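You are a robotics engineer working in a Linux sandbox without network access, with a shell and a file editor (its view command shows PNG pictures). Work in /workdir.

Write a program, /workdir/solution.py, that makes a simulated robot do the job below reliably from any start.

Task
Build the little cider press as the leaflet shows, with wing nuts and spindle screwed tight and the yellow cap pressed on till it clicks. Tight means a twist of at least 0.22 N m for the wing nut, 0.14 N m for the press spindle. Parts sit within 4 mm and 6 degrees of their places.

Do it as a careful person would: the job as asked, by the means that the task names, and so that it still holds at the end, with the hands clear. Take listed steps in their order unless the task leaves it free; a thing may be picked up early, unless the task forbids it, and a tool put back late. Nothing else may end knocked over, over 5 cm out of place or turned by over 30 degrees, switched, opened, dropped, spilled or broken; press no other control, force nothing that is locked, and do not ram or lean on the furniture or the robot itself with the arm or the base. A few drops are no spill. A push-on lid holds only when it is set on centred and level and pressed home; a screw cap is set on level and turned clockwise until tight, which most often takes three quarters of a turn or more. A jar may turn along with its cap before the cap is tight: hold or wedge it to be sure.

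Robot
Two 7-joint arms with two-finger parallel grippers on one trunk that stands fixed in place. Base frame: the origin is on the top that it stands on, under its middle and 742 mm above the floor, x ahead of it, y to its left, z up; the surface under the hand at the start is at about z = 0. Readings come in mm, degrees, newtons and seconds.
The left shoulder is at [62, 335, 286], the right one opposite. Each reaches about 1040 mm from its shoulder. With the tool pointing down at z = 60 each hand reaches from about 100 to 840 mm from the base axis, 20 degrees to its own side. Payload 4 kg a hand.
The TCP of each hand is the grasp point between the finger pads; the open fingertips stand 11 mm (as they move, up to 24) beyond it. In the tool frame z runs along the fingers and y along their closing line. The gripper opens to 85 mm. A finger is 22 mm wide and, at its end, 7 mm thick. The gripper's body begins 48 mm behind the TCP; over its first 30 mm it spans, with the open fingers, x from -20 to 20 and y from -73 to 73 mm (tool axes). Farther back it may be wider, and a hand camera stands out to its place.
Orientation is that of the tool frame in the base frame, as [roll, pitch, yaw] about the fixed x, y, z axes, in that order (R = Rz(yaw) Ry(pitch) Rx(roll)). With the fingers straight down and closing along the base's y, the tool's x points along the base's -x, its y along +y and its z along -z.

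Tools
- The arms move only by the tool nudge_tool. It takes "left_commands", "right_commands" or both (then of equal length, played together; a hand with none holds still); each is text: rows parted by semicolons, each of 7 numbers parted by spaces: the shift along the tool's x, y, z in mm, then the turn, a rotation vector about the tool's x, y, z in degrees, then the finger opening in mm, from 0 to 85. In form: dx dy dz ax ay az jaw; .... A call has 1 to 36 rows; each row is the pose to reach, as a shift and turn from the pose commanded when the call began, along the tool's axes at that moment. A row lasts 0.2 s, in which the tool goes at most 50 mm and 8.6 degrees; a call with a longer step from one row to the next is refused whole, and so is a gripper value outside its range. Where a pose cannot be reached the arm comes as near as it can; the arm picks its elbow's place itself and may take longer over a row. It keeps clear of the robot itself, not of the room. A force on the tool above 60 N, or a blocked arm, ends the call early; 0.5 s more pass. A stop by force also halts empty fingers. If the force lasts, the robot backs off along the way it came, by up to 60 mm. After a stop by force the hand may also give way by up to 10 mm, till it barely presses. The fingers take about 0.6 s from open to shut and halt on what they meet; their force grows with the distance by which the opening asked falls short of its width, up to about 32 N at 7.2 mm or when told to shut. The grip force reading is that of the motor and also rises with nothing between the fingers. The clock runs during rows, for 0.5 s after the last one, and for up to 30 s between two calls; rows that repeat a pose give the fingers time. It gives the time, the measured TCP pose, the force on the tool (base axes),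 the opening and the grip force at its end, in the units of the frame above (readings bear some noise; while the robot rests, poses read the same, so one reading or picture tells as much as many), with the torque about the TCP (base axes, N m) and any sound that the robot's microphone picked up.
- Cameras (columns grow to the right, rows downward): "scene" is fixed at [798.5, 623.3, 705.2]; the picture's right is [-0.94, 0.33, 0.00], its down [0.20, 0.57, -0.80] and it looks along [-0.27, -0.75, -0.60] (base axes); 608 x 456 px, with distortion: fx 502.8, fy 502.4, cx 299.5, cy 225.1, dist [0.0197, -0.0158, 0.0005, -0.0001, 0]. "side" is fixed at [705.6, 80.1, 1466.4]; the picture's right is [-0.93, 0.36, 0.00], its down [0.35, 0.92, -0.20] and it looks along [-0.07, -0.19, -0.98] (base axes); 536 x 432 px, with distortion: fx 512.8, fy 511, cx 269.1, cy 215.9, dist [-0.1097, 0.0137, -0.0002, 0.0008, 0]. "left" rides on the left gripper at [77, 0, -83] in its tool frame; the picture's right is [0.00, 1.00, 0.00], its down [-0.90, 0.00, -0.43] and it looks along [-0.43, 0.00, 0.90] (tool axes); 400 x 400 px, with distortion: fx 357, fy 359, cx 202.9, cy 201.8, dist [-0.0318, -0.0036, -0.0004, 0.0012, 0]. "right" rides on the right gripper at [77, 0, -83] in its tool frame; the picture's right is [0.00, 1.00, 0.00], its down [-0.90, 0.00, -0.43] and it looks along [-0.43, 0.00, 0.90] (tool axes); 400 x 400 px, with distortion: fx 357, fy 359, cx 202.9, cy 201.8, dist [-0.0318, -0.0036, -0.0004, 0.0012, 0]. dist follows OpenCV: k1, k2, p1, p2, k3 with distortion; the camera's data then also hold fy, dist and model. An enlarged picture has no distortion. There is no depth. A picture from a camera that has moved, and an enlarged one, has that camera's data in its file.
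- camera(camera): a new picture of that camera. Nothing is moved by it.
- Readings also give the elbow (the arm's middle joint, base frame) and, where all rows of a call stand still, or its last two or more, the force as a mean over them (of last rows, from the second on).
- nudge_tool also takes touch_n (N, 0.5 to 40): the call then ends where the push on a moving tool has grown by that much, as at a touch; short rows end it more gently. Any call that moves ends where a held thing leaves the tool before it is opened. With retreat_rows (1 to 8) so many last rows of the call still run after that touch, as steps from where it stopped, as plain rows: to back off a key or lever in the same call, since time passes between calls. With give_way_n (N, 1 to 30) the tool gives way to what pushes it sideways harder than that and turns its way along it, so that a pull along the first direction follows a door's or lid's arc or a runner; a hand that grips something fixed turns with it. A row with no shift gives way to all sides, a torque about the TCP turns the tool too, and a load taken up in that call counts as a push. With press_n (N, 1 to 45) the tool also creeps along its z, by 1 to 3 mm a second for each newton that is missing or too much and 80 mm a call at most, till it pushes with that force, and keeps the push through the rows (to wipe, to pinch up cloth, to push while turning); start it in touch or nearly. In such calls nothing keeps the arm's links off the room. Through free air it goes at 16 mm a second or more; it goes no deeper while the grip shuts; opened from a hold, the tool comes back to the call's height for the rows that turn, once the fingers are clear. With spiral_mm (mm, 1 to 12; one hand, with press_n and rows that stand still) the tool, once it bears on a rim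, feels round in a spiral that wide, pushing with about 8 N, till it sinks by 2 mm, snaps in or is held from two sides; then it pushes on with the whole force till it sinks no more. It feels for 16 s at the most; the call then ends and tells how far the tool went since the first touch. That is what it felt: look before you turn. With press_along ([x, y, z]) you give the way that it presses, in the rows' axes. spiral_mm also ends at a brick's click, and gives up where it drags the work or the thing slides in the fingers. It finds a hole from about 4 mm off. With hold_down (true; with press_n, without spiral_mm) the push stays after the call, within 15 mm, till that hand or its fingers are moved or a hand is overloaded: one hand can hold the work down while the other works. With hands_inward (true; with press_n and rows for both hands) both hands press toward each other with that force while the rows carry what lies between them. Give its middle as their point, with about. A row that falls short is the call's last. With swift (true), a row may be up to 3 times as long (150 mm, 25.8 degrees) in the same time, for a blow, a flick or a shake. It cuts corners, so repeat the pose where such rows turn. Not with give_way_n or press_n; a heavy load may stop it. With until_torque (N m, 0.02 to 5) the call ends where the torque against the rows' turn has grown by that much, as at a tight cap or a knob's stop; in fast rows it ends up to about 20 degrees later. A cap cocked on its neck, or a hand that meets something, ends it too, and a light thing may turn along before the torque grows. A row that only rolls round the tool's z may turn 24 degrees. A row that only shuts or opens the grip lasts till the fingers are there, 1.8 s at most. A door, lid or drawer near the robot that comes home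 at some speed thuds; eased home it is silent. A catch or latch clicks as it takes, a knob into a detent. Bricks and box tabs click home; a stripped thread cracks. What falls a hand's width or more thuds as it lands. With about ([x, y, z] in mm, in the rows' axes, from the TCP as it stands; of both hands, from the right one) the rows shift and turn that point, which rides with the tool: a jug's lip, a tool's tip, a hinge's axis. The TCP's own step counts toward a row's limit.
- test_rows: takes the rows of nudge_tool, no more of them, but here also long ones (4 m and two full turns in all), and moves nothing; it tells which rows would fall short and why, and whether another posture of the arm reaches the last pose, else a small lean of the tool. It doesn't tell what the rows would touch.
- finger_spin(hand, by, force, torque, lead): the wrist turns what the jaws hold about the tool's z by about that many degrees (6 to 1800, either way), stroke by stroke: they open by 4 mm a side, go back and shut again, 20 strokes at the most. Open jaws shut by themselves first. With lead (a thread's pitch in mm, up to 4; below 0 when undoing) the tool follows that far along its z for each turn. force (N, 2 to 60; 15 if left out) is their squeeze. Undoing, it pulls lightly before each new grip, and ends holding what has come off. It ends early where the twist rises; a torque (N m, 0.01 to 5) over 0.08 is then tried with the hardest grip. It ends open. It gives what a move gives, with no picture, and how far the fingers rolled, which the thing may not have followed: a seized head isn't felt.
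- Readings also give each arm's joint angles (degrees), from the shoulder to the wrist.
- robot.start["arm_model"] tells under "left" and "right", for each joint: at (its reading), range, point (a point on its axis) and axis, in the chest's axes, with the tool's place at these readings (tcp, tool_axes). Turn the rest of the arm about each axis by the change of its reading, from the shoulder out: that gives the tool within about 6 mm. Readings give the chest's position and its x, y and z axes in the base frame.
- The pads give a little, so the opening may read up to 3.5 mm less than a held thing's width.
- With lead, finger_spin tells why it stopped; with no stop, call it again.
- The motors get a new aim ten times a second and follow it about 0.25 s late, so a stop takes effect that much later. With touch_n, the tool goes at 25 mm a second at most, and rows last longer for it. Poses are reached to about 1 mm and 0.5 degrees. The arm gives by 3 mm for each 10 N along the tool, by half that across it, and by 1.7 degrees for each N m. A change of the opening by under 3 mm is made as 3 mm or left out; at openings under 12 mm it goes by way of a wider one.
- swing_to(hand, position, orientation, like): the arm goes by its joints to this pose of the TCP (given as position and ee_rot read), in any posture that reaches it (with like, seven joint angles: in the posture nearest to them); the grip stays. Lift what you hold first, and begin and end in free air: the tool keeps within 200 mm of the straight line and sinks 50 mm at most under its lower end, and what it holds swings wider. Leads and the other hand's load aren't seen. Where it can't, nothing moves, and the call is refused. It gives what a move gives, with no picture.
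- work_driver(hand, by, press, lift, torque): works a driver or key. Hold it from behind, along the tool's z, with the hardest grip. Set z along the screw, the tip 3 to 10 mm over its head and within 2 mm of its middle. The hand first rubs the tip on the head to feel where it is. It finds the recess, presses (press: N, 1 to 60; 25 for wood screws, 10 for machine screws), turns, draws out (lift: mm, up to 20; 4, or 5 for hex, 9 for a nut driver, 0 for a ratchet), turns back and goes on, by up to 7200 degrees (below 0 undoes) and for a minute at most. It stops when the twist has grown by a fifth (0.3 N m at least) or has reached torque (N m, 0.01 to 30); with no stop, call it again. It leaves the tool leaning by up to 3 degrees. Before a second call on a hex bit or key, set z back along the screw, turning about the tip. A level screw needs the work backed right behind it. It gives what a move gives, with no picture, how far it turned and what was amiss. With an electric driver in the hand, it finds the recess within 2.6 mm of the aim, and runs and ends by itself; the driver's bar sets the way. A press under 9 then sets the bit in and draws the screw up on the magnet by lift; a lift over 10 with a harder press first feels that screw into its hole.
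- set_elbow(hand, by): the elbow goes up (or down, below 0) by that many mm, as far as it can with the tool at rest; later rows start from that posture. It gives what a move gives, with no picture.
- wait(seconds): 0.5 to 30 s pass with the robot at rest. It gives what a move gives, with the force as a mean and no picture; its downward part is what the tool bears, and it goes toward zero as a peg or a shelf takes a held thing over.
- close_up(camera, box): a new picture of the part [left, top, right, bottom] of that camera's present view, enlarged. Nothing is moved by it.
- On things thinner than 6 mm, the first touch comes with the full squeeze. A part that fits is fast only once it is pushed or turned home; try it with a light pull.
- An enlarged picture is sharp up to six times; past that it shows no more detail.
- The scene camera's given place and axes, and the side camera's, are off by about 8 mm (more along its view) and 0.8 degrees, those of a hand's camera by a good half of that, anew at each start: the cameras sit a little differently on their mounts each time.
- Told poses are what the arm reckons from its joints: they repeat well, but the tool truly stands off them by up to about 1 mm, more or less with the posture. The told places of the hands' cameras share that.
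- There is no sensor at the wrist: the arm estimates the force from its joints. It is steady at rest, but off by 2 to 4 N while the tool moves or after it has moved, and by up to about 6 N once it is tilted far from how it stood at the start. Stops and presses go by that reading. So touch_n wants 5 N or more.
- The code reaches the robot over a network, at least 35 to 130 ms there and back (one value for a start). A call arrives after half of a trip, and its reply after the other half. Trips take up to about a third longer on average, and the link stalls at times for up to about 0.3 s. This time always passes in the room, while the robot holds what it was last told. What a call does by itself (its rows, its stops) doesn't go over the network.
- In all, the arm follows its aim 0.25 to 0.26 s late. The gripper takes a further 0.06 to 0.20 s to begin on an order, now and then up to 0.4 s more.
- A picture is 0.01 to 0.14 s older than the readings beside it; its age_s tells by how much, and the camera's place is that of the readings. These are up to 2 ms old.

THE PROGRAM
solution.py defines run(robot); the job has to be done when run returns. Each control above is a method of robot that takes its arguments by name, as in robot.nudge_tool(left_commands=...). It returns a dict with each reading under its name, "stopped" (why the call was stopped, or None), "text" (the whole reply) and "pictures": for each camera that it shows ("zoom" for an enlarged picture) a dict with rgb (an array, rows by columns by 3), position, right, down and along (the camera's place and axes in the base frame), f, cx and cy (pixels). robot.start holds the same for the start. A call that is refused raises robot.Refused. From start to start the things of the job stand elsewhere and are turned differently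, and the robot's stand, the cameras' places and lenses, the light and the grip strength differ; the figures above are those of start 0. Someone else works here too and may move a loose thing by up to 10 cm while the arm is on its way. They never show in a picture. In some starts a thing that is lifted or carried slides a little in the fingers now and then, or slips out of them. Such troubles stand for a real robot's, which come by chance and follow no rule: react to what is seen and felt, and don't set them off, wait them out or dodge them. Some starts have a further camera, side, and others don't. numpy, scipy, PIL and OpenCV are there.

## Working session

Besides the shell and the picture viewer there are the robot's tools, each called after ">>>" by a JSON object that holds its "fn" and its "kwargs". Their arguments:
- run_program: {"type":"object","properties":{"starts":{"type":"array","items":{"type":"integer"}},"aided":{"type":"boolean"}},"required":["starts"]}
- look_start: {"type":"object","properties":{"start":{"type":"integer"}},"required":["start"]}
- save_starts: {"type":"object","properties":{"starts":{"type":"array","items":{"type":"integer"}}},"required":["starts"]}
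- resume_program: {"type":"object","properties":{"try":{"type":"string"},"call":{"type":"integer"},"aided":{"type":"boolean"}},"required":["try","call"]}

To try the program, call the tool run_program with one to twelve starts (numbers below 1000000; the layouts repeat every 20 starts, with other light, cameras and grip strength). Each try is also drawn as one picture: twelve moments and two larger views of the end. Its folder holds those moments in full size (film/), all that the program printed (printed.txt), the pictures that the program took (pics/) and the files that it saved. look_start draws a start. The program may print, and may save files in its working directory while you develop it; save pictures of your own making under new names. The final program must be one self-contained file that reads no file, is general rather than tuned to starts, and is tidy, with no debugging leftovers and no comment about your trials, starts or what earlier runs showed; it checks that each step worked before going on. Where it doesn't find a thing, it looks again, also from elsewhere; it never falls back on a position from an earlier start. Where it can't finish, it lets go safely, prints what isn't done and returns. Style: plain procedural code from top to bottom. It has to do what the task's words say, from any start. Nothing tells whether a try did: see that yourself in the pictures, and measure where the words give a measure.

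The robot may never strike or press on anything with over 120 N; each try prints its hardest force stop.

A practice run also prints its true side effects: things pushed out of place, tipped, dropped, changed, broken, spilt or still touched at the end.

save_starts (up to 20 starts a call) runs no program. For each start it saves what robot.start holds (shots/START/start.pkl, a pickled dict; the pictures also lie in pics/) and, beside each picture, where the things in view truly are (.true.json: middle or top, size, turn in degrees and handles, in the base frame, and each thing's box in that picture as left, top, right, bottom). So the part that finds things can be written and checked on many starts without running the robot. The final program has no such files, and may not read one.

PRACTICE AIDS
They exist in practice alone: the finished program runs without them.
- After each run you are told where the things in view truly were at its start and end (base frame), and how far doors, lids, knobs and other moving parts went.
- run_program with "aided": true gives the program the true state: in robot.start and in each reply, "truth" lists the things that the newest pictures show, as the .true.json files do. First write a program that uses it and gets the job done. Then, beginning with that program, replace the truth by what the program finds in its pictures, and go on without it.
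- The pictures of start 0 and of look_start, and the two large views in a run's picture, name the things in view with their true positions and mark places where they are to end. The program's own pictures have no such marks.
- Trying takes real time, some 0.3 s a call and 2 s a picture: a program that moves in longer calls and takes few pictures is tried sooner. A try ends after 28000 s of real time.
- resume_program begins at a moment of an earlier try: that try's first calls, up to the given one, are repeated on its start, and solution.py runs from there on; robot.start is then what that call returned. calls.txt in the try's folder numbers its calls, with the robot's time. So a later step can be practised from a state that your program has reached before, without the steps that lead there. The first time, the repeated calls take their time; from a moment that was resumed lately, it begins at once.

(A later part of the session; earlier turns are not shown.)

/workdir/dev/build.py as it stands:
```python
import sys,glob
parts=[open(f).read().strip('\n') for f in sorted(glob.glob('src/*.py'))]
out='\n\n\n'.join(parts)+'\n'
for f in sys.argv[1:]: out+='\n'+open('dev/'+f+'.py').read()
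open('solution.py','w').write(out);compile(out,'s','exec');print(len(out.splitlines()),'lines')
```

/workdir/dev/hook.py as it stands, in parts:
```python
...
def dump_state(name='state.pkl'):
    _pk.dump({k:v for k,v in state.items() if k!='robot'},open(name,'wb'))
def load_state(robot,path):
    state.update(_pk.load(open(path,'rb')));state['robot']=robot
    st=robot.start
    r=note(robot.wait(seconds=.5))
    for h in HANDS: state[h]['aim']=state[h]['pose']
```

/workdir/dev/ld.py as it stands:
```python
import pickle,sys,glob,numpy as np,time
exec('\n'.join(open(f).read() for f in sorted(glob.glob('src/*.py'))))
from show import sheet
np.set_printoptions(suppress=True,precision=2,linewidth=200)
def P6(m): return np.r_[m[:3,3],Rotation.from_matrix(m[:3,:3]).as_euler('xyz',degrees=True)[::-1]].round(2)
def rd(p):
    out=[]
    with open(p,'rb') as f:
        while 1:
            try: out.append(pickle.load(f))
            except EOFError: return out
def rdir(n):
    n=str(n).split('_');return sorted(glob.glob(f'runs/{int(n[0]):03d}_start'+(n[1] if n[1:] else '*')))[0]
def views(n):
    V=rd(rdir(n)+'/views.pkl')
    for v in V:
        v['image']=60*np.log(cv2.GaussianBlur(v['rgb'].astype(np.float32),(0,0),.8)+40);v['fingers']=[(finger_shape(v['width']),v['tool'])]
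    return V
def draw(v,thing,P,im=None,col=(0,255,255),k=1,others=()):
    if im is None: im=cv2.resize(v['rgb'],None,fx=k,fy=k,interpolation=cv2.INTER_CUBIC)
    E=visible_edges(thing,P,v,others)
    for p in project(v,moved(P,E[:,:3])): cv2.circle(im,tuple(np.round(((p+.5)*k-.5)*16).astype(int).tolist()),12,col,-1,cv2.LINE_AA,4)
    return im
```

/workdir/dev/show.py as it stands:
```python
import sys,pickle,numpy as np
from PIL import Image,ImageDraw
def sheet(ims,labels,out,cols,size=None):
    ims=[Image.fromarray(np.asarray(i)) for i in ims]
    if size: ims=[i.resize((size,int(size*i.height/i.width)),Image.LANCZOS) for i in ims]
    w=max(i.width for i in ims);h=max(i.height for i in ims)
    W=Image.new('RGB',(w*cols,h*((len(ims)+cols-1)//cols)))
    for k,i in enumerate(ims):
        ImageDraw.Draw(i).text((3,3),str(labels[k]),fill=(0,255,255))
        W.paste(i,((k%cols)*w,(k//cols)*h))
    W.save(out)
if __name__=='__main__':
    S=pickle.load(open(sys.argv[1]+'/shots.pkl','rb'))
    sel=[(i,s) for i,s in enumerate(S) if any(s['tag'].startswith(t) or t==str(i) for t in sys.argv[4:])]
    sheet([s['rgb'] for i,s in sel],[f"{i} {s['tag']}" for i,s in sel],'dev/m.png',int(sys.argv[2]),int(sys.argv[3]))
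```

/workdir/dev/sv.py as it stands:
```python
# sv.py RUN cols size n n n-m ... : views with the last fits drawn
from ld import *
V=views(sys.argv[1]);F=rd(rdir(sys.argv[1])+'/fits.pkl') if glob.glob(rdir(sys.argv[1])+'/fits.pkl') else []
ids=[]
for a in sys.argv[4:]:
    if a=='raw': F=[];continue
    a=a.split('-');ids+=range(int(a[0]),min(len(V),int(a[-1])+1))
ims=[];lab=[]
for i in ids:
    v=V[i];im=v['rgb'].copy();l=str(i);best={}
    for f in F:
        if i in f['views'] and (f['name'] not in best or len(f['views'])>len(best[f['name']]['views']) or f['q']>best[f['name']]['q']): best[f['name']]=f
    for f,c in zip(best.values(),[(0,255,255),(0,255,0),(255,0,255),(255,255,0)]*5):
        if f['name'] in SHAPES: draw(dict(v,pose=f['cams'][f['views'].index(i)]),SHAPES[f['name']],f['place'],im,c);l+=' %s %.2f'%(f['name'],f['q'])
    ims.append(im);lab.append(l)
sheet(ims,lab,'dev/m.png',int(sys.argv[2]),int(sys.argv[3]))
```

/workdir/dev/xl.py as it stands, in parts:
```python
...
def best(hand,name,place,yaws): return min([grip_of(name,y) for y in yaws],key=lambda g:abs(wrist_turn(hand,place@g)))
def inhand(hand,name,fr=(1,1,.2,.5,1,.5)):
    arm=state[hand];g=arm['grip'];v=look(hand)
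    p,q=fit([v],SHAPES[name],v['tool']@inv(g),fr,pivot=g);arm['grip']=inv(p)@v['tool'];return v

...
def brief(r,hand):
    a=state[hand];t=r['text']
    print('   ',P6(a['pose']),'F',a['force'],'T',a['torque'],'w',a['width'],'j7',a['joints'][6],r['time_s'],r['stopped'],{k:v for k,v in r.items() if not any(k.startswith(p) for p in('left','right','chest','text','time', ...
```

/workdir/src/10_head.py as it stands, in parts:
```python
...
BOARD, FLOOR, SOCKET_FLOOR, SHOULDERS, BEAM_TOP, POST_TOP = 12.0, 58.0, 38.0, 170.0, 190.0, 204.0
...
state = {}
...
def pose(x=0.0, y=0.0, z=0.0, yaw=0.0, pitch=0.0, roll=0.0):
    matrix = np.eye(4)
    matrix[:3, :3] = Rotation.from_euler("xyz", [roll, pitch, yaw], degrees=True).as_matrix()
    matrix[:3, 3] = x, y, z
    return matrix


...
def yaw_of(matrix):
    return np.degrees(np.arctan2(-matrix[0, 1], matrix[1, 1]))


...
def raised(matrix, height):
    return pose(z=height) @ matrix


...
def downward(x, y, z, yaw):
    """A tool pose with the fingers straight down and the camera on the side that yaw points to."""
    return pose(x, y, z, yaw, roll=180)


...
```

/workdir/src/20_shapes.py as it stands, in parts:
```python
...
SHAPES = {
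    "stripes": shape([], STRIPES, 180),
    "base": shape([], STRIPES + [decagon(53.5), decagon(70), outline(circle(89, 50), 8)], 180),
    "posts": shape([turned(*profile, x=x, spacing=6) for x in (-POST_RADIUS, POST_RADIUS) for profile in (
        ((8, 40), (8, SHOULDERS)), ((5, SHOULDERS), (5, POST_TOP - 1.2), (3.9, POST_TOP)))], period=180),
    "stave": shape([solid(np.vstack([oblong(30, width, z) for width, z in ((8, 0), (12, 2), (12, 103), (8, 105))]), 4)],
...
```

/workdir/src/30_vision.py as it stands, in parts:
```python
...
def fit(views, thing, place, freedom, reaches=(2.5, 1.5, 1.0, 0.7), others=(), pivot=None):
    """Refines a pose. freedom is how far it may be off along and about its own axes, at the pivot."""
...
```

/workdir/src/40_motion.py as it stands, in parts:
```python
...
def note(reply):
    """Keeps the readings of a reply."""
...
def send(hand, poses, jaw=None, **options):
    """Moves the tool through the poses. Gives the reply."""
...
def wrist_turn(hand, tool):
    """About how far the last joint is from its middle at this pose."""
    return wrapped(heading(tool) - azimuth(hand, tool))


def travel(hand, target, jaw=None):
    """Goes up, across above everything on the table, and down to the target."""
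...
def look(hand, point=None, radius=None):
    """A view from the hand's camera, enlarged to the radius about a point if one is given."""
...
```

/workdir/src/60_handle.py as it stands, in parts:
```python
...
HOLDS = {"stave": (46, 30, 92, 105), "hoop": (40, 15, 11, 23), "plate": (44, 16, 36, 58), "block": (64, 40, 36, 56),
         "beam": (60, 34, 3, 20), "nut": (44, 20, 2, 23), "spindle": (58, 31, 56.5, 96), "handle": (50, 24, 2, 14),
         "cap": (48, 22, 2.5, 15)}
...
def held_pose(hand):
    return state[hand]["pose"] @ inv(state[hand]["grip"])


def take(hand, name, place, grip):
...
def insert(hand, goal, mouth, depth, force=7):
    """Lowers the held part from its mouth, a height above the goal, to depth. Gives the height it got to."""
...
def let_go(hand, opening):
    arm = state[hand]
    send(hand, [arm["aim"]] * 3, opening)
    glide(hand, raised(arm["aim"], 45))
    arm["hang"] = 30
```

View /workdir/dev/m.png

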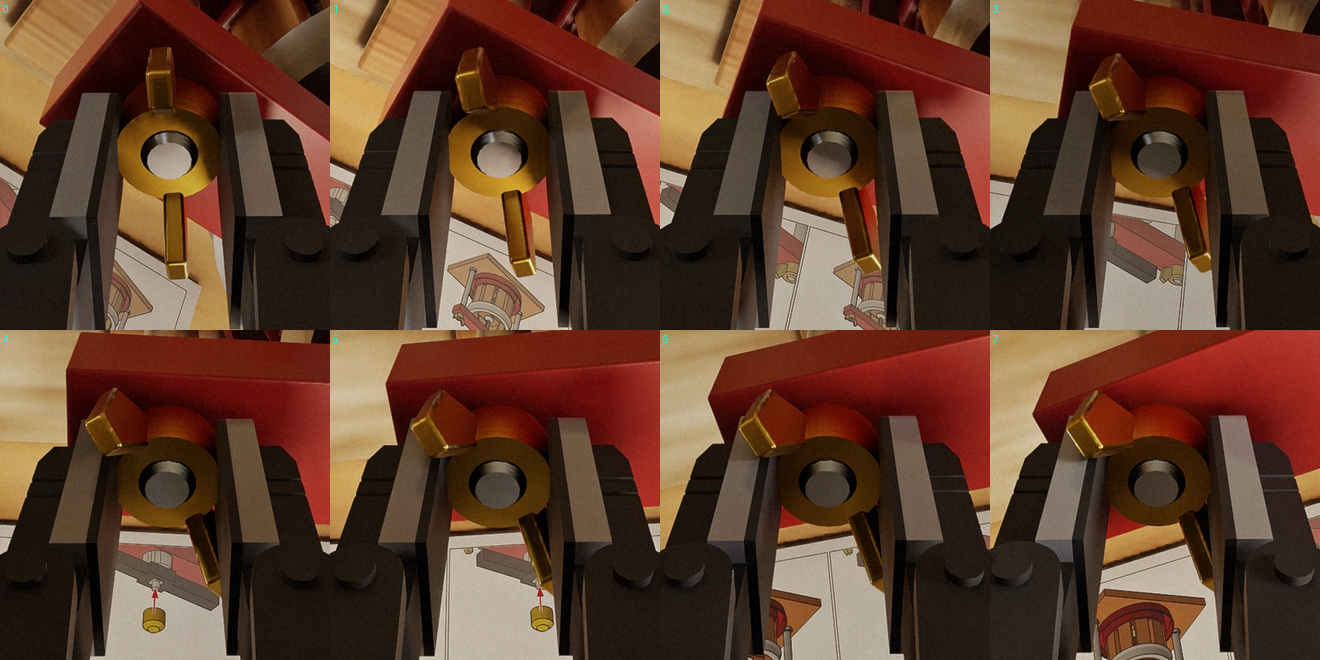

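```bash
cd /workdir
cat > dev/x7.py <<'E'
def run(robot):
    load_state(robot,'/workdir/runs/013_start0/state.pkl');state['vfit']=1;state['vsend']=0
    hand='left';arm=state[hand];press=arm['press'];state['top']=215
    let_go(hand,62)
    place=pose(605,55,BOARD,0)
    take(hand,'spindle',place,best(hand,'spindle',place,(0,90,180,270)));print('w',arm['width'],arm['force'],arm['torque'])
    g=arm['grip'];goal=min([press@pose(z=134,yaw=y) for y in(0,90,180,270)],key=lambda p:abs(wrist_turn(hand,p@g)-60))
    travel(hand,raised(goal@g,66));v=inhand(hand,'spindle',(3,1,1,1,3,3));look(hand,goal[:3,3]+[0,0,70],35)
    insert(hand,goal,56,-8,6);look(hand)
    for k in range(4):
        r=note(robot.finger_spin(hand=hand,by=1800,force=20,torque=0.3,lead=3));brief(r,hand);print(r['text'][:200].replace('\n','|'),r['text'][-300:].replace('\n','|'))
        arm['aim']=arm['pose']
        v=look(hand);fit([v],SHAPES['spindle'],pose(*press[:2,3],held_pose(hand)[2,3],yaw_of(held_pose(hand))),(.1,.1,5,.1,.1,30),(4,3,2,1))
        if 'twist' in r['text']: break
    robot.close_up(camera='scene',box=[250,110,400,260])
    dump_state()
E
python3 dev/build.py hook xl x7
```

```text
726 lines
```

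>>> {"fn": "resume_program", "kwargs": {"try": "013_start0", "call": 501}}

```text
start 0: the program ran to its end; ended at 926 s after 34 calls; force stops 0; side effects: none; picture: runs/015_start0/film.png
truly, at the start (base frame, mm): oak stave middle [627.0, -530.0, 65.0], turned 90.0 degrees; oak stave middle [627.0, -484.0, 65.0], turned 90.0 degrees; oak stave middle [627.0, -438.0, 65.0], turned 90.0 degrees; oak stave middle [627.0, -392.0, 65.0], turned 90.0 degrees; oak stave middle [627.0, -346.0, 65.0], turned 90.0 degrees; oak stave middle [559.0, -530.0, 65.0], turned 90.0 degrees; oak stave middle [559.0, -484.0, 65.0], turned 90.0 degrees; oak stave middle [559.0, -438.0, 65.0], turned 90.0 degrees; oak stave middle [559.0, -392.0, 65.0], turned 90.0 degrees; oak stave middle [559.0, -346.0, 65.0], turned 90.0 degrees; steel hoop middle [430.0, -435.0, 24.0], turned 90.0 degrees; pressing plate middle [410.0, 85.0, 41.0], turned 90.0 degrees; pressing block middle [395.0, 220.0, 40.0], turned 90.0 degrees; cross beam middle [615.0, -145.0, 22.0], turned 90.0 degrees; press handle middle [515.0, 115.0, 19.0], turned 90.0 degrees; wing nut middle [605.0, 130.0, 24.0], turned 90.0 degrees
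truly, at the end (base frame, mm): oak stave middle [491.0, -97.0, 91.0], turned -126.0 degrees; oak stave middle [512.0, -127.0, 91.0], turned -162.0 degrees; oak stave middle [512.0, -164.0, 91.0], turned 162.0 degrees; oak stave middle [490.0, -194.0, 91.0], turned -54.0 degrees; oak stave middle [455.0, -206.0, 91.0], turned -90.0 degrees; oak stave middle [420.0, -97.0, 91.0], turned 126.0 degrees; oak stave middle [420.0, -194.0, 91.0], turned -126.0 degrees; oak stave middle [398.0, -164.0, 91.0], turned -162.0 degrees; oak stave middle [398.0, -126.0, 91.0], turned 162.0 degrees; oak stave middle [455.0, -85.0, 91.0], turned 90.0 degrees; steel hoop middle [456.0, -145.0, 135.0], turned -178.0 degrees; pressing plate middle [455.0, -147.0, 87.0], turned 41.0 degrees; pressing block middle [454.0, -147.0, 100.0], turned 90.0 degrees; cross beam middle [455.0, -145.0, 180.0], turned 90.0 degrees; press handle middle [515.0, 115.0, 19.0], turned 90.0 degrees; wing nut middle [455.0, -37.0, 201.0], turned -144.0 degrees
ies on the row's line, as far along as the tool got {} 
   at [ 0.11  0.06 10.3   0.16 -0.17 -0.18] [-1.4 -0.3  1.6]
    [ 455.  -145.4  221.5  148.3   -0.4  179.8] F [-1.13 -0.42  0.59] T [ 0.24 -0.25 -0.01] w 47.9 j7 148.9 807.6 None {'fingers rolled': 930.0, 'strokes': 6}
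time_s: 807.6|left_position: [455.0, -145.4, 221.5]|left_ee_rot: [179.8, -0.4, 148.3]|left_contact_force: [-1.2, -0.3, 0.5]|left_mean force: [-1.13, -0.42, 0.59]|left_ft_torque: [0.24, -0.25, -0.01]|l _torque: [0.19, 0.45, -0.11]|right_width: 85.1|right_grasp_force: 0.2|right_joint angles: [25.4, 10.5, 50.2, 92.2, -8.3, 81.2, 10.7]|right_elbow: [137.0, -301.9, 699.0]|chest position: [0.1, -0.2, 285.9]|chest axes: [[1.0, 0.0, 0.0], [0.0, 1.0, 0.0], [0.0, 0.0, 1.0]]|fingers rolled: 930.0|strokes: 6
  fit ['spindle'] [4] [ 454.7  -145.29  140.31  145.03   -0.03    0.16] d [-0.03 -0.11 -0.3   0.16 -0.03 -3.99] q 0.51
    [ 454.8 -144.8  217.5  138.1   -0.3  179.6] F [-0.81 -0.65  0.56] T [0.02 0.   0.05] w 47.9 j7 156.5 869.7 None {'fingers rolled': 730.0, 'strokes': 5}
time_s: 869.7|left_position: [454.8, -144.8, 217.5]|left_ee_rot: [179.6, -0.3, 138.1]|left_contact_force: [-0.7, -0.4, 0.7]|left_mean force: [-0.81, -0.65, 0.56]|left_ft_torque: [0.02, 0.0, 0.05]|left t_torque: [0.2, 0.44, -0.11]|right_width: 85.1|right_grasp_force: 0.0|right_joint angles: [25.3, 10.5, 50.2, 92.2, -8.3, 81.2, 10.6]|right_elbow: [137.0, -301.9, 699.0]|chest position: [0.1, -0.2, 285.9]|chest axes: [[1.0, 0.0, 0.0], [0.0, 1.0, 0.0], [0.0, 0.0, 1.0]]|fingers rolled: 730.0|strokes: 5
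  fit ['spindle'] [5] [ 454.75 -145.26  136.93  135.15   -0.02    0.22] d [-0.03 -0.17  0.23  0.22 -0.03 -3.67] q 0.47
    [ 454.7 -145.5  215.9 -129.9    0.8  180. ] F [ 0.16 -2.25  1.52] T [ 0.3   0.16 -0.16] w 47.9 j7 70.9 924.4 the twist at the wrist rose to the torque asked for {'fingers rolled': 476.0, 'strokes': 5}
time_s: 924.4|left_position: [454.7, -145.5, 215.9]|left_ee_rot: [180.0, 0.8, -129.9]|left_contact_force: [0.2, -2.3, 1.5]|left_mean force: [0.16, -2.25, 1.52]|left_ft_torque: [0.3, 0.16, -0.16]|left_ rce: 0.0|right_joint angles: [25.3, 10.5, 50.1, 92.2, -8.3, 81.2, 10.6]|right_elbow: [137.0, -301.9, 699.0]|chest position: [0.1, -0.2, 285.9]|chest axes: [[1.0, 0.0, 0.0], [0.0, 1.0, 0.0], [0.0, 0.0, 1.0]]|fingers rolled: 476.0|strokes: 5|stopped: the twist at the wrist rose to the torque asked for
  fit ['spindle'] [6] [ 454.63 -145.34  135.03 -102.36   -0.03    0.01] d [-0.03 -0.01 -0.08  0.01 -0.03 26.83] q 0.50
```

```bash
cd /workdir; head -9 runs/015_start0/printed.txt | cut -c1-220; python3 dev/sv.py 15 4 400 0-7; python3 - <<'E'
from PIL import Image
import glob
m=Image.open('dev/m.png');f=sorted(glob.glob('runs/015_start0/pics/*zoom.png'))[-1];m.paste(Image.open(f).resize((400,400)),(1200,400));m.save('dev/m.png')
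E
```

```text
  fit ['spindle'] [0] [604.84  54.46  12.     1.35   0.01   0.01] d [-0.16 -0.54 -0.    0.01  0.01  1.35] q 0.62
w 31.9 [-1.1 -1.7 -0.9] [ 0.22 -0.22 -0.09]
  fit ['spindle'] [1] [ 453.76 -146.14  199.5     0.6    -0.21    0.22] d [-0.46 -0.17 -0.59  0.32 -0.08  0.67] q 0.68
   err [ 0.31 -0.2 ]
   err [-0.5   0.86]
   err [ 0.21 -0.74]
  send left 17 {'touch_n': 6} [ 455.  -144.8  225.1   -0.6    0.   179.6] e [ -0.19  -0.18 -18.31  -0.17   0.18  -0.16] F [-1.4 -0.3  1.6] T [ 0.2  -0.18  0.14] w 31.9 t 742.4 stopped in row 15 (left hand): the force on 
   at [ 0.11  0.06 10.3   0.16 -0.17 -0.18] [-1.4 -0.3  1.6]
    [ 455.  -145.4  221.5  148.3   -0.4  179.8] F [-1.13 -0.42  0.59] T [ 0.24 -0.25 -0.01] w 47.9 j7 148.9 807.6 None {'fingers rolled': 930.0, 'strokes': 6}
```

View /workdir/dev/m.png

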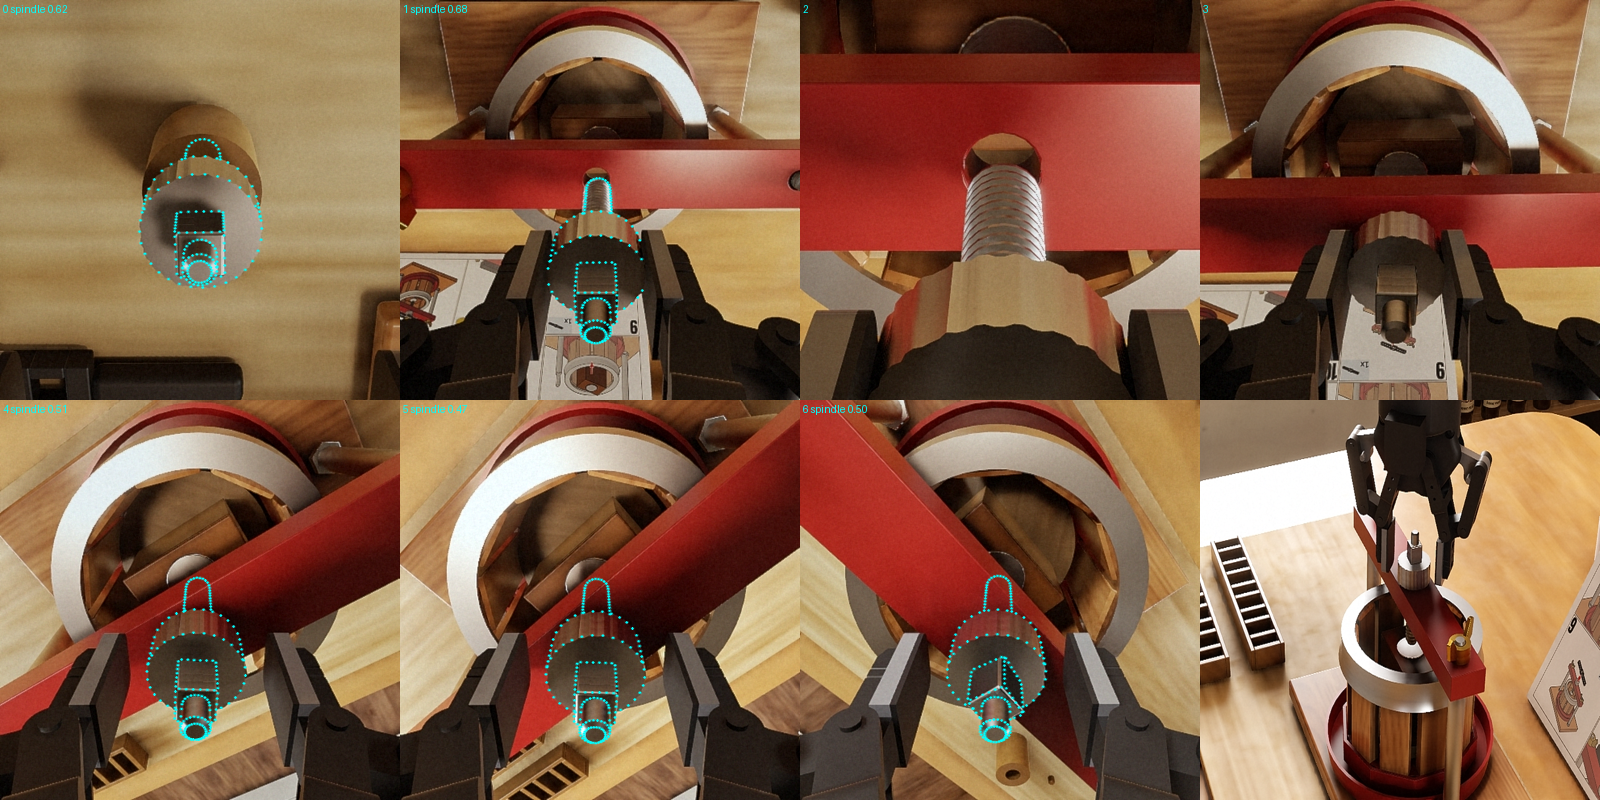

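View /workdir/runs/015_start0/film.png

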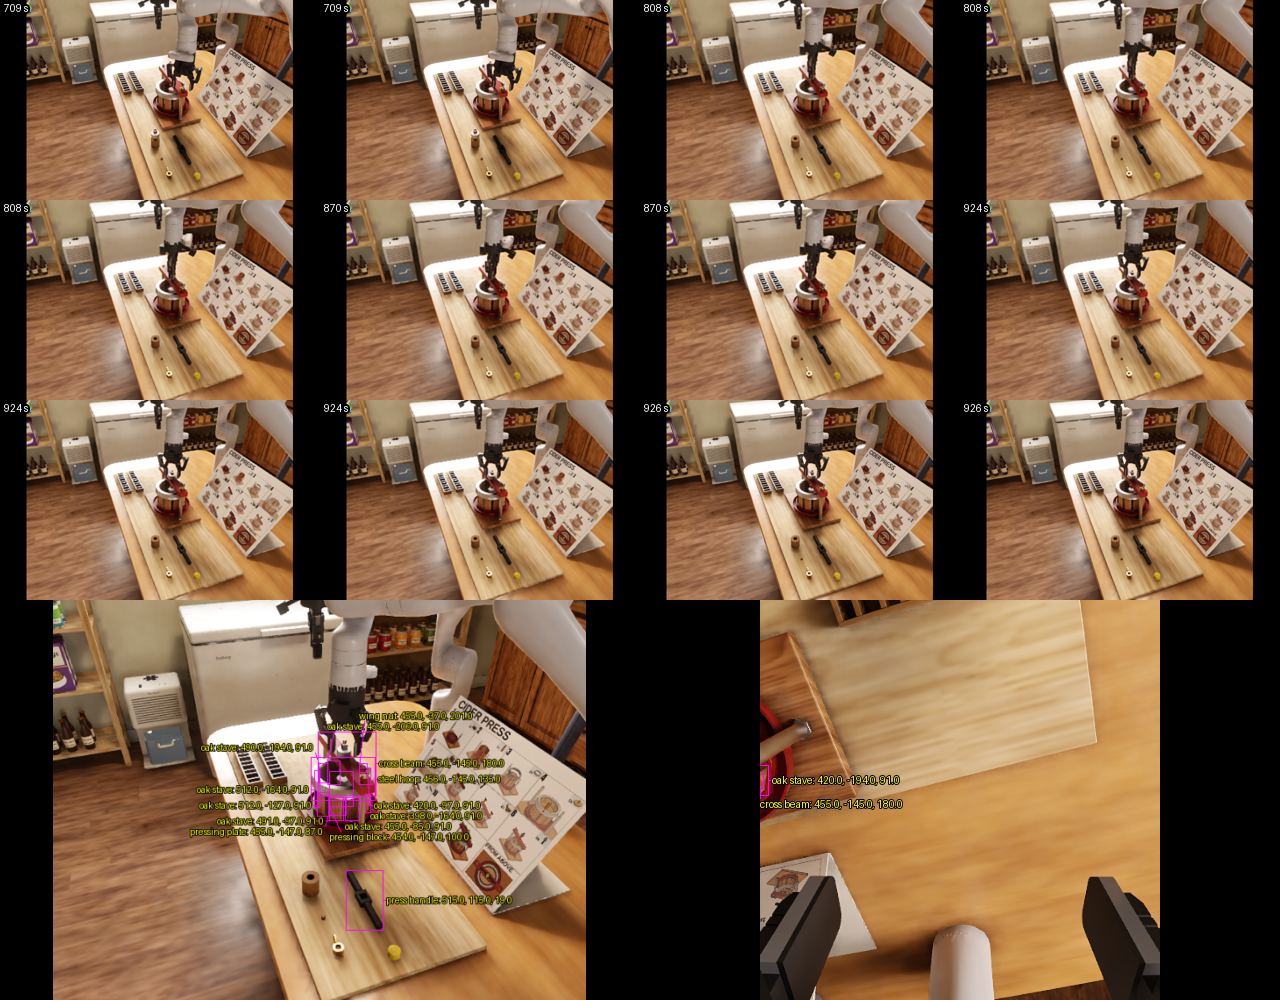

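```bash
cd /workdir
sed -i 's/"spindle": (58, 31, 56.5, 96)/"spindle": (58, 31, 60, 96)/' src/60_handle.py
cat > dev/x8.py <<'E'
def run(robot):
    load_state(robot,'/workdir/runs/013_start0/state.pkl');state['vfit']=0;state['vsend']=0
    hand='left';arm=state[hand];press=arm['press'];state['top']=215
    let_go(hand,62)
    place=pose(605,55,BOARD,0)
    take(hand,'spindle',place,best(hand,'spindle',place,(0,90,180,270)))
    g=arm['grip'];goal=min([press@pose(z=134,yaw=y+40) for y in(0,90,180,270)],key=lambda p:abs(wrist_turn(hand,p@g)-60))
    travel(hand,raised(goal@g,66));v=inhand(hand,'spindle',(3,1,1,1,3,3))
    insert(hand,goal,56,-8,6);print('start yaw',yaw_of(held_pose(hand))%90)
    def meas():
        v=look(hand,press[:3,3]+[0,0,212],30);z=held_pose(hand)[2,3]
        r=[fit([v],SHAPES['spindle'],pose(*press[:2,3],z,y),(.2,.2,2,.1,.1,8),(2,1)) for y in range(0,90,15)]
        p,q=max(r,key=lambda x:x[1]);print('  spindle z %.1f yaw %.1f q %.2f'%(p[2,3],yaw_of(p)%90,q))
    meas()
    for k in range(5):
        t=_tm.time();r=note(robot.finger_spin(hand=hand,by=1800,force=20,torque=0.2,lead=1.6));brief(r,hand);print(_tm.time()-t)
        arm['aim']=arm['pose'];meas()
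        if r['stopped']: break
    def go(row,**k):
        r=note(robot.nudge_tool(left_commands=row,**k));brief(r,hand);return r
    a=arm['aim'];send(hand,[a@pose(yaw=-20*(i+1)) for i in range(3)],50)
    go('0 0 0 0 0 0 0;0 0 0 0 0 0 0;0 0 0 0 0 0 0')
    for k in range(20):
        r=go('0 0 0 0 0 1.5 0;0 0 0 0 0 3 0;0 0 0 0 0 3 0;0 0 0 0 0 3 0;0 0 0 0 0 3 0')
        if k%3==2: meas()
        if r['stopped'] or abs(arm['torque'][2])>3: break
    dump_state()
E
python3 dev/build.py hook xl x8
```

```text
737 lines
```

>>> {"fn": "resume_program", "kwargs": {"try": "013_start0", "call": 501}}

```text
start 0: the program ran to its end; ended at 964 s after 65 calls; force stops 0; side effects: cp spindle is still touched; picture: runs/016_start0/film.png
truly, at the start (base frame, mm): oak stave middle [627.0, -530.0, 65.0], turned 90.0 degrees; oak stave middle [627.0, -484.0, 65.0], turned 90.0 degrees; oak stave middle [627.0, -438.0, 65.0], turned 90.0 degrees; oak stave middle [627.0, -392.0, 65.0], turned 90.0 degrees; oak stave middle [627.0, -346.0, 65.0], turned 90.0 degrees; oak stave middle [559.0, -530.0, 65.0], turned 90.0 degrees; oak stave middle [559.0, -484.0, 65.0], turned 90.0 degrees; oak stave middle [559.0, -438.0, 65.0], turned 90.0 degrees; oak stave middle [559.0, -392.0, 65.0], turned 90.0 degrees; oak stave middle [559.0, -346.0, 65.0], turned 90.0 degrees; steel hoop middle [430.0, -435.0, 24.0], turned 90.0 degrees; pressing plate middle [410.0, 85.0, 41.0], turned 90.0 degrees; pressing block middle [395.0, 220.0, 40.0], turned 90.0 degrees; cross beam middle [615.0, -145.0, 22.0], turned 90.0 degrees; press handle middle [515.0, 115.0, 19.0], turned 90.0 degrees; wing nut middle [605.0, 130.0, 24.0], turned 90.0 degrees
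truly, at the end (base frame, mm): oak stave middle [491.0, -97.0, 91.0], turned -126.0 degrees; oak stave middle [512.0, -127.0, 91.0], turned -162.0 degrees; oak stave middle [512.0, -164.0, 91.0], turned 162.0 degrees; oak stave middle [490.0, -194.0, 91.0], turned -54.0 degrees; oak stave middle [455.0, -206.0, 91.0], turned -90.0 degrees; oak stave middle [420.0, -97.0, 91.0], turned 126.0 degrees; oak stave middle [420.0, -194.0, 91.0], turned -126.0 degrees; oak stave middle [398.0, -164.0, 91.0], turned -162.0 degrees; oak stave middle [398.0, -126.0, 91.0], turned 162.0 degrees; oak stave middle [455.0, -85.0, 91.0], turned 90.0 degrees; steel hoop middle [456.0, -145.0, 135.0], turned -178.0 degrees; pressing plate middle [455.0, -147.0, 87.0], turned 41.0 degrees; pressing block middle [454.0, -147.0, 100.0], turned 90.0 degrees; cross beam middle [455.0, -145.0, 180.0], turned 90.0 degrees; press handle middle [515.0, 115.0, 19.0], turned 90.0 degrees; wing nut middle [455.0, -37.0, 201.0], turned -144.0 degrees
ne {}
    [ 454.9 -144.4  217.6  -17.5    0.   178.1] F [-1.41 -1.55  0.58] T [ 0.31 -0.16  0.36] w 31.6 j7 -18.9 927.9 None {}
    [ 454.4 -144.4  217.5  -20.    -0.2  178.4] F [-2.33 -2.05  0.22] T [ 0.44 -0.1   0.55] w 31.6 j7 -16.8 929.5 None {}
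  spindle z 134.2 yaw 42.9 q 0.56
    [ 454.3 -144.3  217.5  -23.3    0.1  178.4] F [-3.67 -0.52 -0.89] T [ 0.5  -0.17  0.46] w 31.9 j7 -13.8 932.2 None {}
    [ 454.5 -144.3  217.4  -26.3   -0.1  178.4] F [-2.05 -1.4  -0.37] T [ 0.39 -0.02  0.4 ] w 31.9 j7 -11.1 933.8 None {}
    [ 454.2 -144.   217.3  -29.4   -0.1  178.5] F [-4.4  -1.05 -0.33] T [ 0.48 -0.15  0.31] w 31.9 j7 -8.3 935.4 None {}
  spindle z 134.2 yaw 41.6 q 0.56
    [ 454.7 -144.5  217.4  -32.8   -0.3  178.5] F [-0.46 -1.62 -1.62] T [0.25 0.   0.22] w 31.9 j7 -5.2 938.2 None {}
    [ 454.2 -144.2  217.4  -35.7   -0.5  178.5] F [-1.55  0.63 -1.34] T [0.15 0.   0.21] w 31.6 j7 -2.5 939.8 None {}
    [ 454.5 -144.3  217.4  -38.5   -0.4  178.4] F [-3.67  0.73  0.62] T [0.32 0.   0.41] w 31.6 j7 0.1 941.4 None {}
  spindle z 134.3 yaw 39.4 q 0.56
    [ 454.2 -144.1  217.4  -41.3   -0.6  178.6] F [-3.63 -0.8   1.06] T [ 0.6  -0.05  0.52] w 31.6 j7 2.5 944.1 None {}
    [ 454.6 -144.4  217.4  -44.4   -0.9  178.6] F [-2.84 -1.88  1.29] T [ 0.47 -0.15  0.51] w 31.9 j7 5.4 945.7 None {}
    [ 454.4 -143.8  217.3  -47.4   -0.9  178.6] F [-3.49 -2.17  0.28] T [ 0.78 -0.3   0.51] w 31.9 j7 8.2 947.3 None {}
  spindle z 134.3 yaw 41.3 q 0.60
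    [ 454.6 -143.9  217.3  -50.4   -1.1  178.6] F [-3.31 -2.22  0.2 ] T [ 0.71 -0.22  0.42] w 31.9 j7 10.9 950.1 None {}
    [ 455.  -144.4  217.3  -53.5   -1.1  178.5] F [-1.57 -2.86  0.74] T [ 0.45 -0.29  0.42] w 31.9 j7 13.8 951.7 None {}
    [ 454.6 -143.6  217.3  -56.8   -1.   178.6] F [-3.7   0.58  1.09] T [ 0.48 -0.4   0.23] w 31.9 j7 16.7 953.3 None {}
  spindle z 134.3 yaw 40.3 q 0.59
    [ 454.8 -144.1  217.4  -59.7   -1.3  178.9] F [-2.14 -0.97  1.96] T [ 0.22 -0.36  0.37] w 31.6 j7 19.3 956.0 None {}
    [ 454.6 -143.7  217.4  -62.2   -1.4  178.9] F [-3.07  0.1   2.6 ] T [ 0.24 -0.48  0.49] w 31.6 j7 21.6 957.6 None {}
    [ 454.8 -143.8  217.4  -65.3   -1.5  178.8] F [-1.43  1.46  3.57] T [ 0.1  -0.23  0.34] w 31.6 j7 25.3 959.2 None {}
  spindle z 134.5 yaw 39.7 q 0.58
    [ 454.8 -143.7  217.5  -68.4   -1.2  178.9] F [-3.12  1.57  3.7 ] T [ 0.33 -0.33  0.39] w 31.9 j7 27.9 962.0 None {}
    [ 454.7 -143.5  217.4  -71.3   -1.6  179.1] F [-1.2   0.58  2.82] T [ 0.46 -0.2   0.36] w 31.9 j7 30.7 963.6 None {}
```

```bash
cd /workdir; cut -c1-200 runs/016_start0/printed.txt | sed 's/ None {}//'
```

```text
   err [0.29 0.34]
   err [-0.05 -0.96]
   err [-0.25  0.34]
  send left 17 {'touch_n': 6} [ 454.6 -144.9  228.    40.7    0.1  179.4] e [ -0.12   0.16 -18.2   -0.05  -0.16  -0.15] F [-0.7 -1.9  0.6] T [ 0.29 -0.06  0.09] w 31.9 t 740.1 stopped in row 15 (left 
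   at [-0.23  0.11 10.2   0.15  0.17 -0.05] [-0.7 -1.9  0.6]
start yaw 40.10911131422396
  spindle z 144.3 yaw 40.6 q 0.62
    [ 454.6 -144.6  222.6  149.9    0.8 -178.9] F [-0.01  0.43  1.21] T [-0.05  0.04 -0.03] w 47.9 j7 146.7 806.3 None {'fingers rolled': 970.0, 'strokes': 6}
148.4653160572052
  spindle z 140.0 yaw 57.7 q 0.57
    [ 454.6 -144.4  220.1  139.7    0.6 -178.8] F [-0.19 -1.46  0.5 ] T [ 0.22 -0.13  0.08] w 47.9 j7 154.8 867.3 None {'fingers rolled': 730.0, 'strokes': 5}
119.35112690925598
  spindle z 136.6 yaw 47.0 q 0.60
    [ 454.9 -144.4  217.5  -72.3   -1.6  178.9] F [ 0.16 -1.59 -0.71] T [ 0.3   0.05 -0.03] w 47.9 j7 18.8 920.6 the twist at the wrist rose to the torque asked for {'fingers rolled': 434.0, 'strokes'
118.29252600669861
  spindle z 134.6 yaw 42.9 q 0.56
    [ 454.8 -144.4  217.6  -12.2    0.   178.1] F [ 0.88 -1.24  0.96] T [0.37 0.2  0.01] w 31.6 j7 -23.7 924.7
    [ 454.9 -144.4  217.6  -14.7   -0.   178.1] F [-0.31 -1.13  1.1 ] T [0.2  0.06 0.3 ] w 31.6 j7 -21.4 926.3
    [ 454.9 -144.4  217.6  -17.5    0.   178.1] F [-1.41 -1.55  0.58] T [ 0.31 -0.16  0.36] w 31.6 j7 -18.9 927.9
    [ 454.4 -144.4  217.5  -20.    -0.2  178.4] F [-2.33 -2.05  0.22] T [ 0.44 -0.1   0.55] w 31.6 j7 -16.8 929.5
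  spindle z 134.2 yaw 42.9 q 0.56
    [ 454.3 -144.3  217.5  -23.3    0.1  178.4] F [-3.67 -0.52 -0.89] T [ 0.5  -0.17  0.46] w 31.9 j7 -13.8 932.2
    [ 454.5 -144.3  217.4  -26.3   -0.1  178.4] F [-2.05 -1.4  -0.37] T [ 0.39 -0.02  0.4 ] w 31.9 j7 -11.1 933.8
    [ 454.2 -144.   217.3  -29.4   -0.1  178.5] F [-4.4  -1.05 -0.33] T [ 0.48 -0.15  0.31] w 31.9 j7 -8.3 935.4
  spindle z 134.2 yaw 41.6 q 0.56
    [ 454.7 -144.5  217.4  -32.8   -0.3  178.5] F [-0.46 -1.62 -1.62] T [0.25 0.   0.22] w 31.9 j7 -5.2 938.2
    [ 454.2 -144.2  217.4  -35.7   -0.5  178.5] F [-1.55  0.63 -1.34] T [0.15 0.   0.21] w 31.6 j7 -2.5 939.8
    [ 454.5 -144.3  217.4  -38.5   -0.4  178.4] F [-3.67  0.73  0.62] T [0.32 0.   0.41] w 31.6 j7 0.1 941.4
  spindle z 134.3 yaw 39.4 q 0.56
    [ 454.2 -144.1  217.4  -41.3   -0.6  178.6] F [-3.63 -0.8   1.06] T [ 0.6  -0.05  0.52] w 31.6 j7 2.5 944.1
    [ 454.6 -144.4  217.4  -44.4   -0.9  178.6] F [-2.84 -1.88  1.29] T [ 0.47 -0.15  0.51] w 31.9 j7 5.4 945.7
    [ 454.4 -143.8  217.3  -47.4   -0.9  178.6] F [-3.49 -2.17  0.28] T [ 0.78 -0.3   0.51] w 31.9 j7 8.2 947.3
  spindle z 134.3 yaw 41.3 q 0.60
    [ 454.6 -143.9  217.3  -50.4   -1.1  178.6] F [-3.31 -2.22  0.2 ] T [ 0.71 -0.22  0.42] w 31.9 j7 10.9 950.1
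    [ 455.  -144.4  217.3  -53.5   -1.1  178.5] F [-1.57 -2.86  0.74] T [ 0.45 -0.29  0.42] w 31.9 j7 13.8 951.7
    [ 454.6 -143.6  217.3  -56.8   -1.   178.6] F [-3.7   0.58  1.09] T [ 0.48 -0.4   0.23] w 31.9 j7 16.7 953.3
  spindle z 134.3 yaw 40.3 q 0.59
    [ 454.8 -144.1  217.4  -59.7   -1.3  178.9] F [-2.14 -0.97  1.96] T [ 0.22 -0.36  0.37] w 31.6 j7 19.3 956.0
    [ 454.6 -143.7  217.4  -62.2   -1.4  178.9] F [-3.07  0.1   2.6 ] T [ 0.24 -0.48  0.49] w 31.6 j7 21.6 957.6
    [ 454.8 -143.8  217.4  -65.3   -1.5  178.8] F [-1.43  1.46  3.57] T [ 0.1  -0.23  0.34] w 31.6 j7 25.3 959.2
  spindle z 134.5 yaw 39.7 q 0.58
    [ 454.8 -143.7  217.5  -68.4   -1.2  178.9] F [-3.12  1.57  3.7 ] T [ 0.33 -0.33  0.39] w 31.9 j7 27.9 962.0
    [ 454.7 -143.5  217.4  -71.3   -1.6  179.1] F [-1.2   0.58  2.82] T [ 0.46 -0.2   0.36] w 31.9 j7 30.7 963.6
```

```bash
cd /workdir; cat > dev/t3.py <<'E'
from ld import *
V=views(15);ims=[]
for i,z in((3,144.3),(4,140.3),(5,137),(6,135)):
    v=V[i]
    r=[fit([v],SHAPES['spindle'],pose(454.6,-145.3,z,y),(.2,.2,2,.1,.1,8),(2,1)) for y in range(0,90,10)]
    p,q=max(r,key=lambda x:x[1]);print(P6(p),yaw_of(p)%90,q)
    ims.append(draw(v,SHAPES['spindle'],p,k=3)[650:1100,380:830])
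V=views(16)
for i,z in((2,144.3),(3,140.3),(4,137),(5,135)):
    v=V[i]
    r=[fit([v],SHAPES['spindle'],pose(454.6,-145.3,z,y),(.2,.2,2,.1,.1,8),(2,1)) for y in range(0,90,10)]
    p,q=max(r,key=lambda x:x[1]);print(P6(p),yaw_of(p)%90,q)
    ims.append(draw(v,SHAPES['spindle'],p))
sheet(ims,range(8),'dev/m.png',4,400)
E
python3 dev/t3.py
```

```text
[ 454.55 -145.12  144.57   -2.24   -0.02   -0.05] 87.7563476368401 0.5053670084402564
[ 454.79 -145.18  140.3    55.62    0.08    0.03] 55.6211408251481 0.5218417453984555
[ 454.91 -145.1   136.92   44.69    0.12    0.02] 44.69461640958151 0.4919176612729625
[ 454.71 -145.21  134.76   -6.81    0.02   -0.02] 83.18733639179538 0.5663605110856524
[ 454.62 -145.37  144.32   40.87   -0.      0.  ] 40.87412556254961 0.617712434418601
[ 454.79 -145.14  140.05   57.32    0.1     0.02] 57.31575956224079 0.5692898143731722
[ 454.8  -145.16  136.62   47.35    0.09    0.01] 47.35330765249136 0.598606715726917
[ 454.57 -145.21  134.59   41.05    0.01   -0.01] 41.04519192479409 0.5589224770362051
```

View /workdir/dev/m.png

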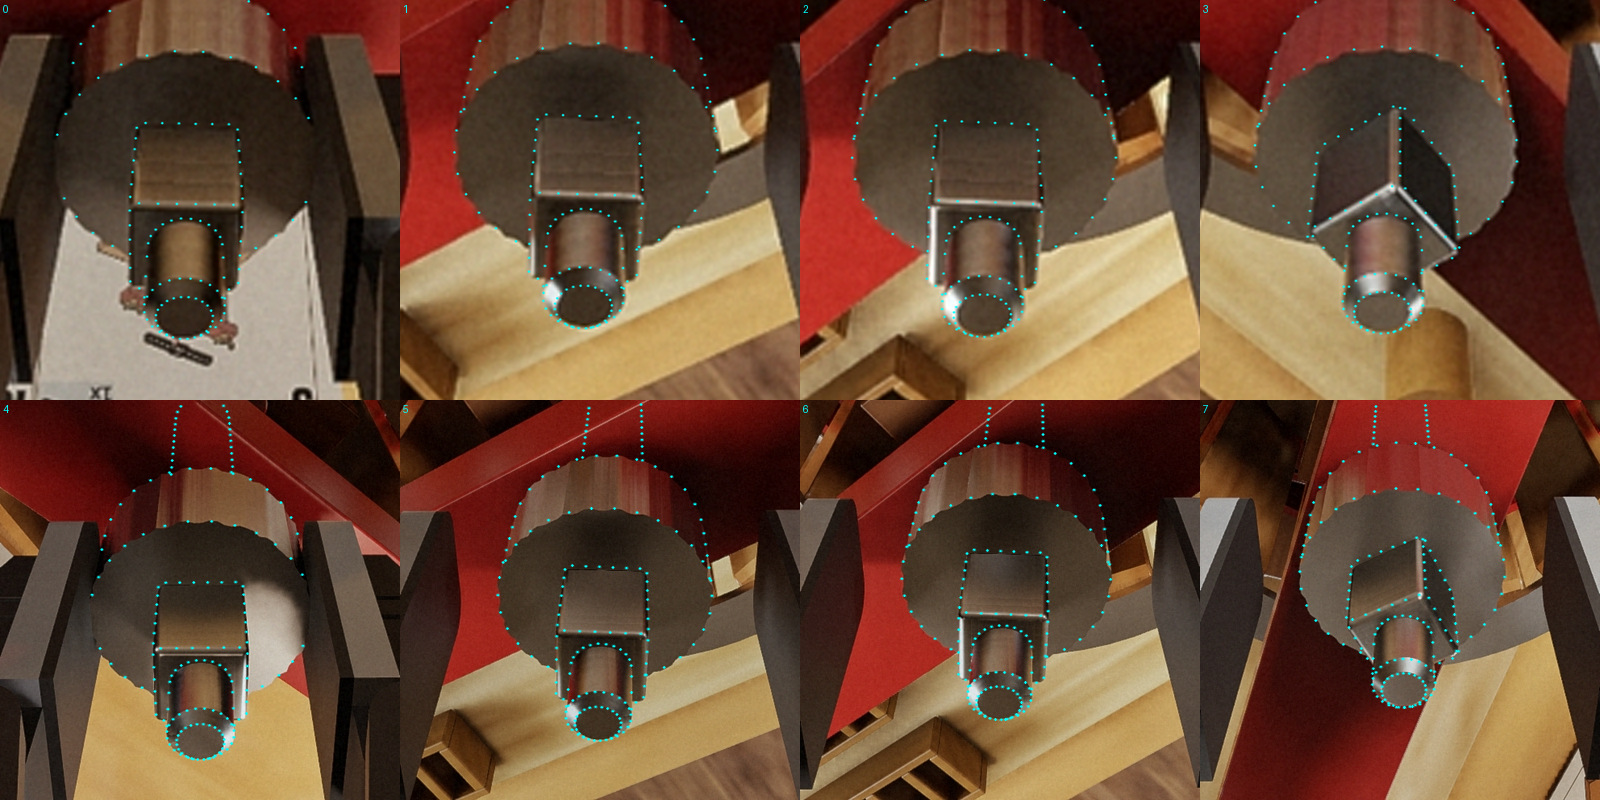

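```bash
cd /workdir
tail -1 runs/016_start0/calls.txt; cat > dev/x9.py <<'E'
def run(robot):
    load_state(robot,'/workdir/runs/016_start0/state.pkl');state['vfit']=1;state['vsend']=0
    hand='left';arm=state[hand];press=arm['press'];state['top']=235
    let_go(hand,60)
    travel(hand,downward(*press[:2,3],275,-50));v=look(hand,press[:3,3]+[0,0,212],30)
    sp,q=fit([v],SHAPES['spindle'],pose(*press[:2,3],134.5,40),(.5,.5,.2,.1,.1,8),(2,1))
    place=pose(515,115,BOARD,90)
    take(hand,'handle',place,best(hand,'handle',place,(0,180)));print('w',arm['width'],arm['force'],arm['torque'])
    g=arm['grip'];goal=min([sp@pose(z=71.5,yaw=y) for y in(0,90,180,270)],key=lambda p:abs(wrist_turn(hand,p@g)))
    travel(hand,raised(goal@g,34));v=inhand(hand,'handle',(3,1,.5,1,1,3));look(hand,goal[:3,3]+[0,0,35],30)
    insert(hand,goal,24,-3,7);look(hand,goal[:3,3]+[0,0,10],30)
    let_go(hand,40);v=look(hand);fit([v],SHAPES['handle'],goal,(1,1,3,2,2,3))
    place=pose(515,245,BOARD,0)
    take(hand,'cap',place,best(hand,'cap',place,(0,)));print('w',arm['width'],arm['force'],arm['torque'])
    g=arm['grip'];goal=pose(*sp[:2,3],134.5+85.7,yaw_of(goal))
    travel(hand,raised(goal@g,18));v=look(hand,goal[:3,3]+[0,0,25],25);fit([v],SHAPES['cap'],held_pose(hand),(3,1,.5,1,1,0),pivot=g)
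    insert(hand,goal,10,-3,6);look(hand,goal[:3,3]+[0,0,10],25)
    def go(row,**k):
        r=note(robot.nudge_tool(left_commands=row,**k));brief(r,hand);return r
    for k in range(14):
        r=go('0 0 0.5 0 0 0 0;0 0 1 0 0 0 0;0 0 1 0 0 0 0;0 0 1 0 0 0 0')
        if k%3==2: look(hand,goal[:3,3]+[0,0,10],25)
        if arm['force'][2]>40 or r['stopped']: break
    arm['aim']=arm['pose'];let_go(hand,50);look(hand,goal[:3,3]+[0,0,10],25);robot.close_up(camera='scene',box=[280,130,380,230])
    dump_state()
E
python3 dev/build.py hook xl x9
```

```text
566 963.6 s nudge_tool
735 lines
```

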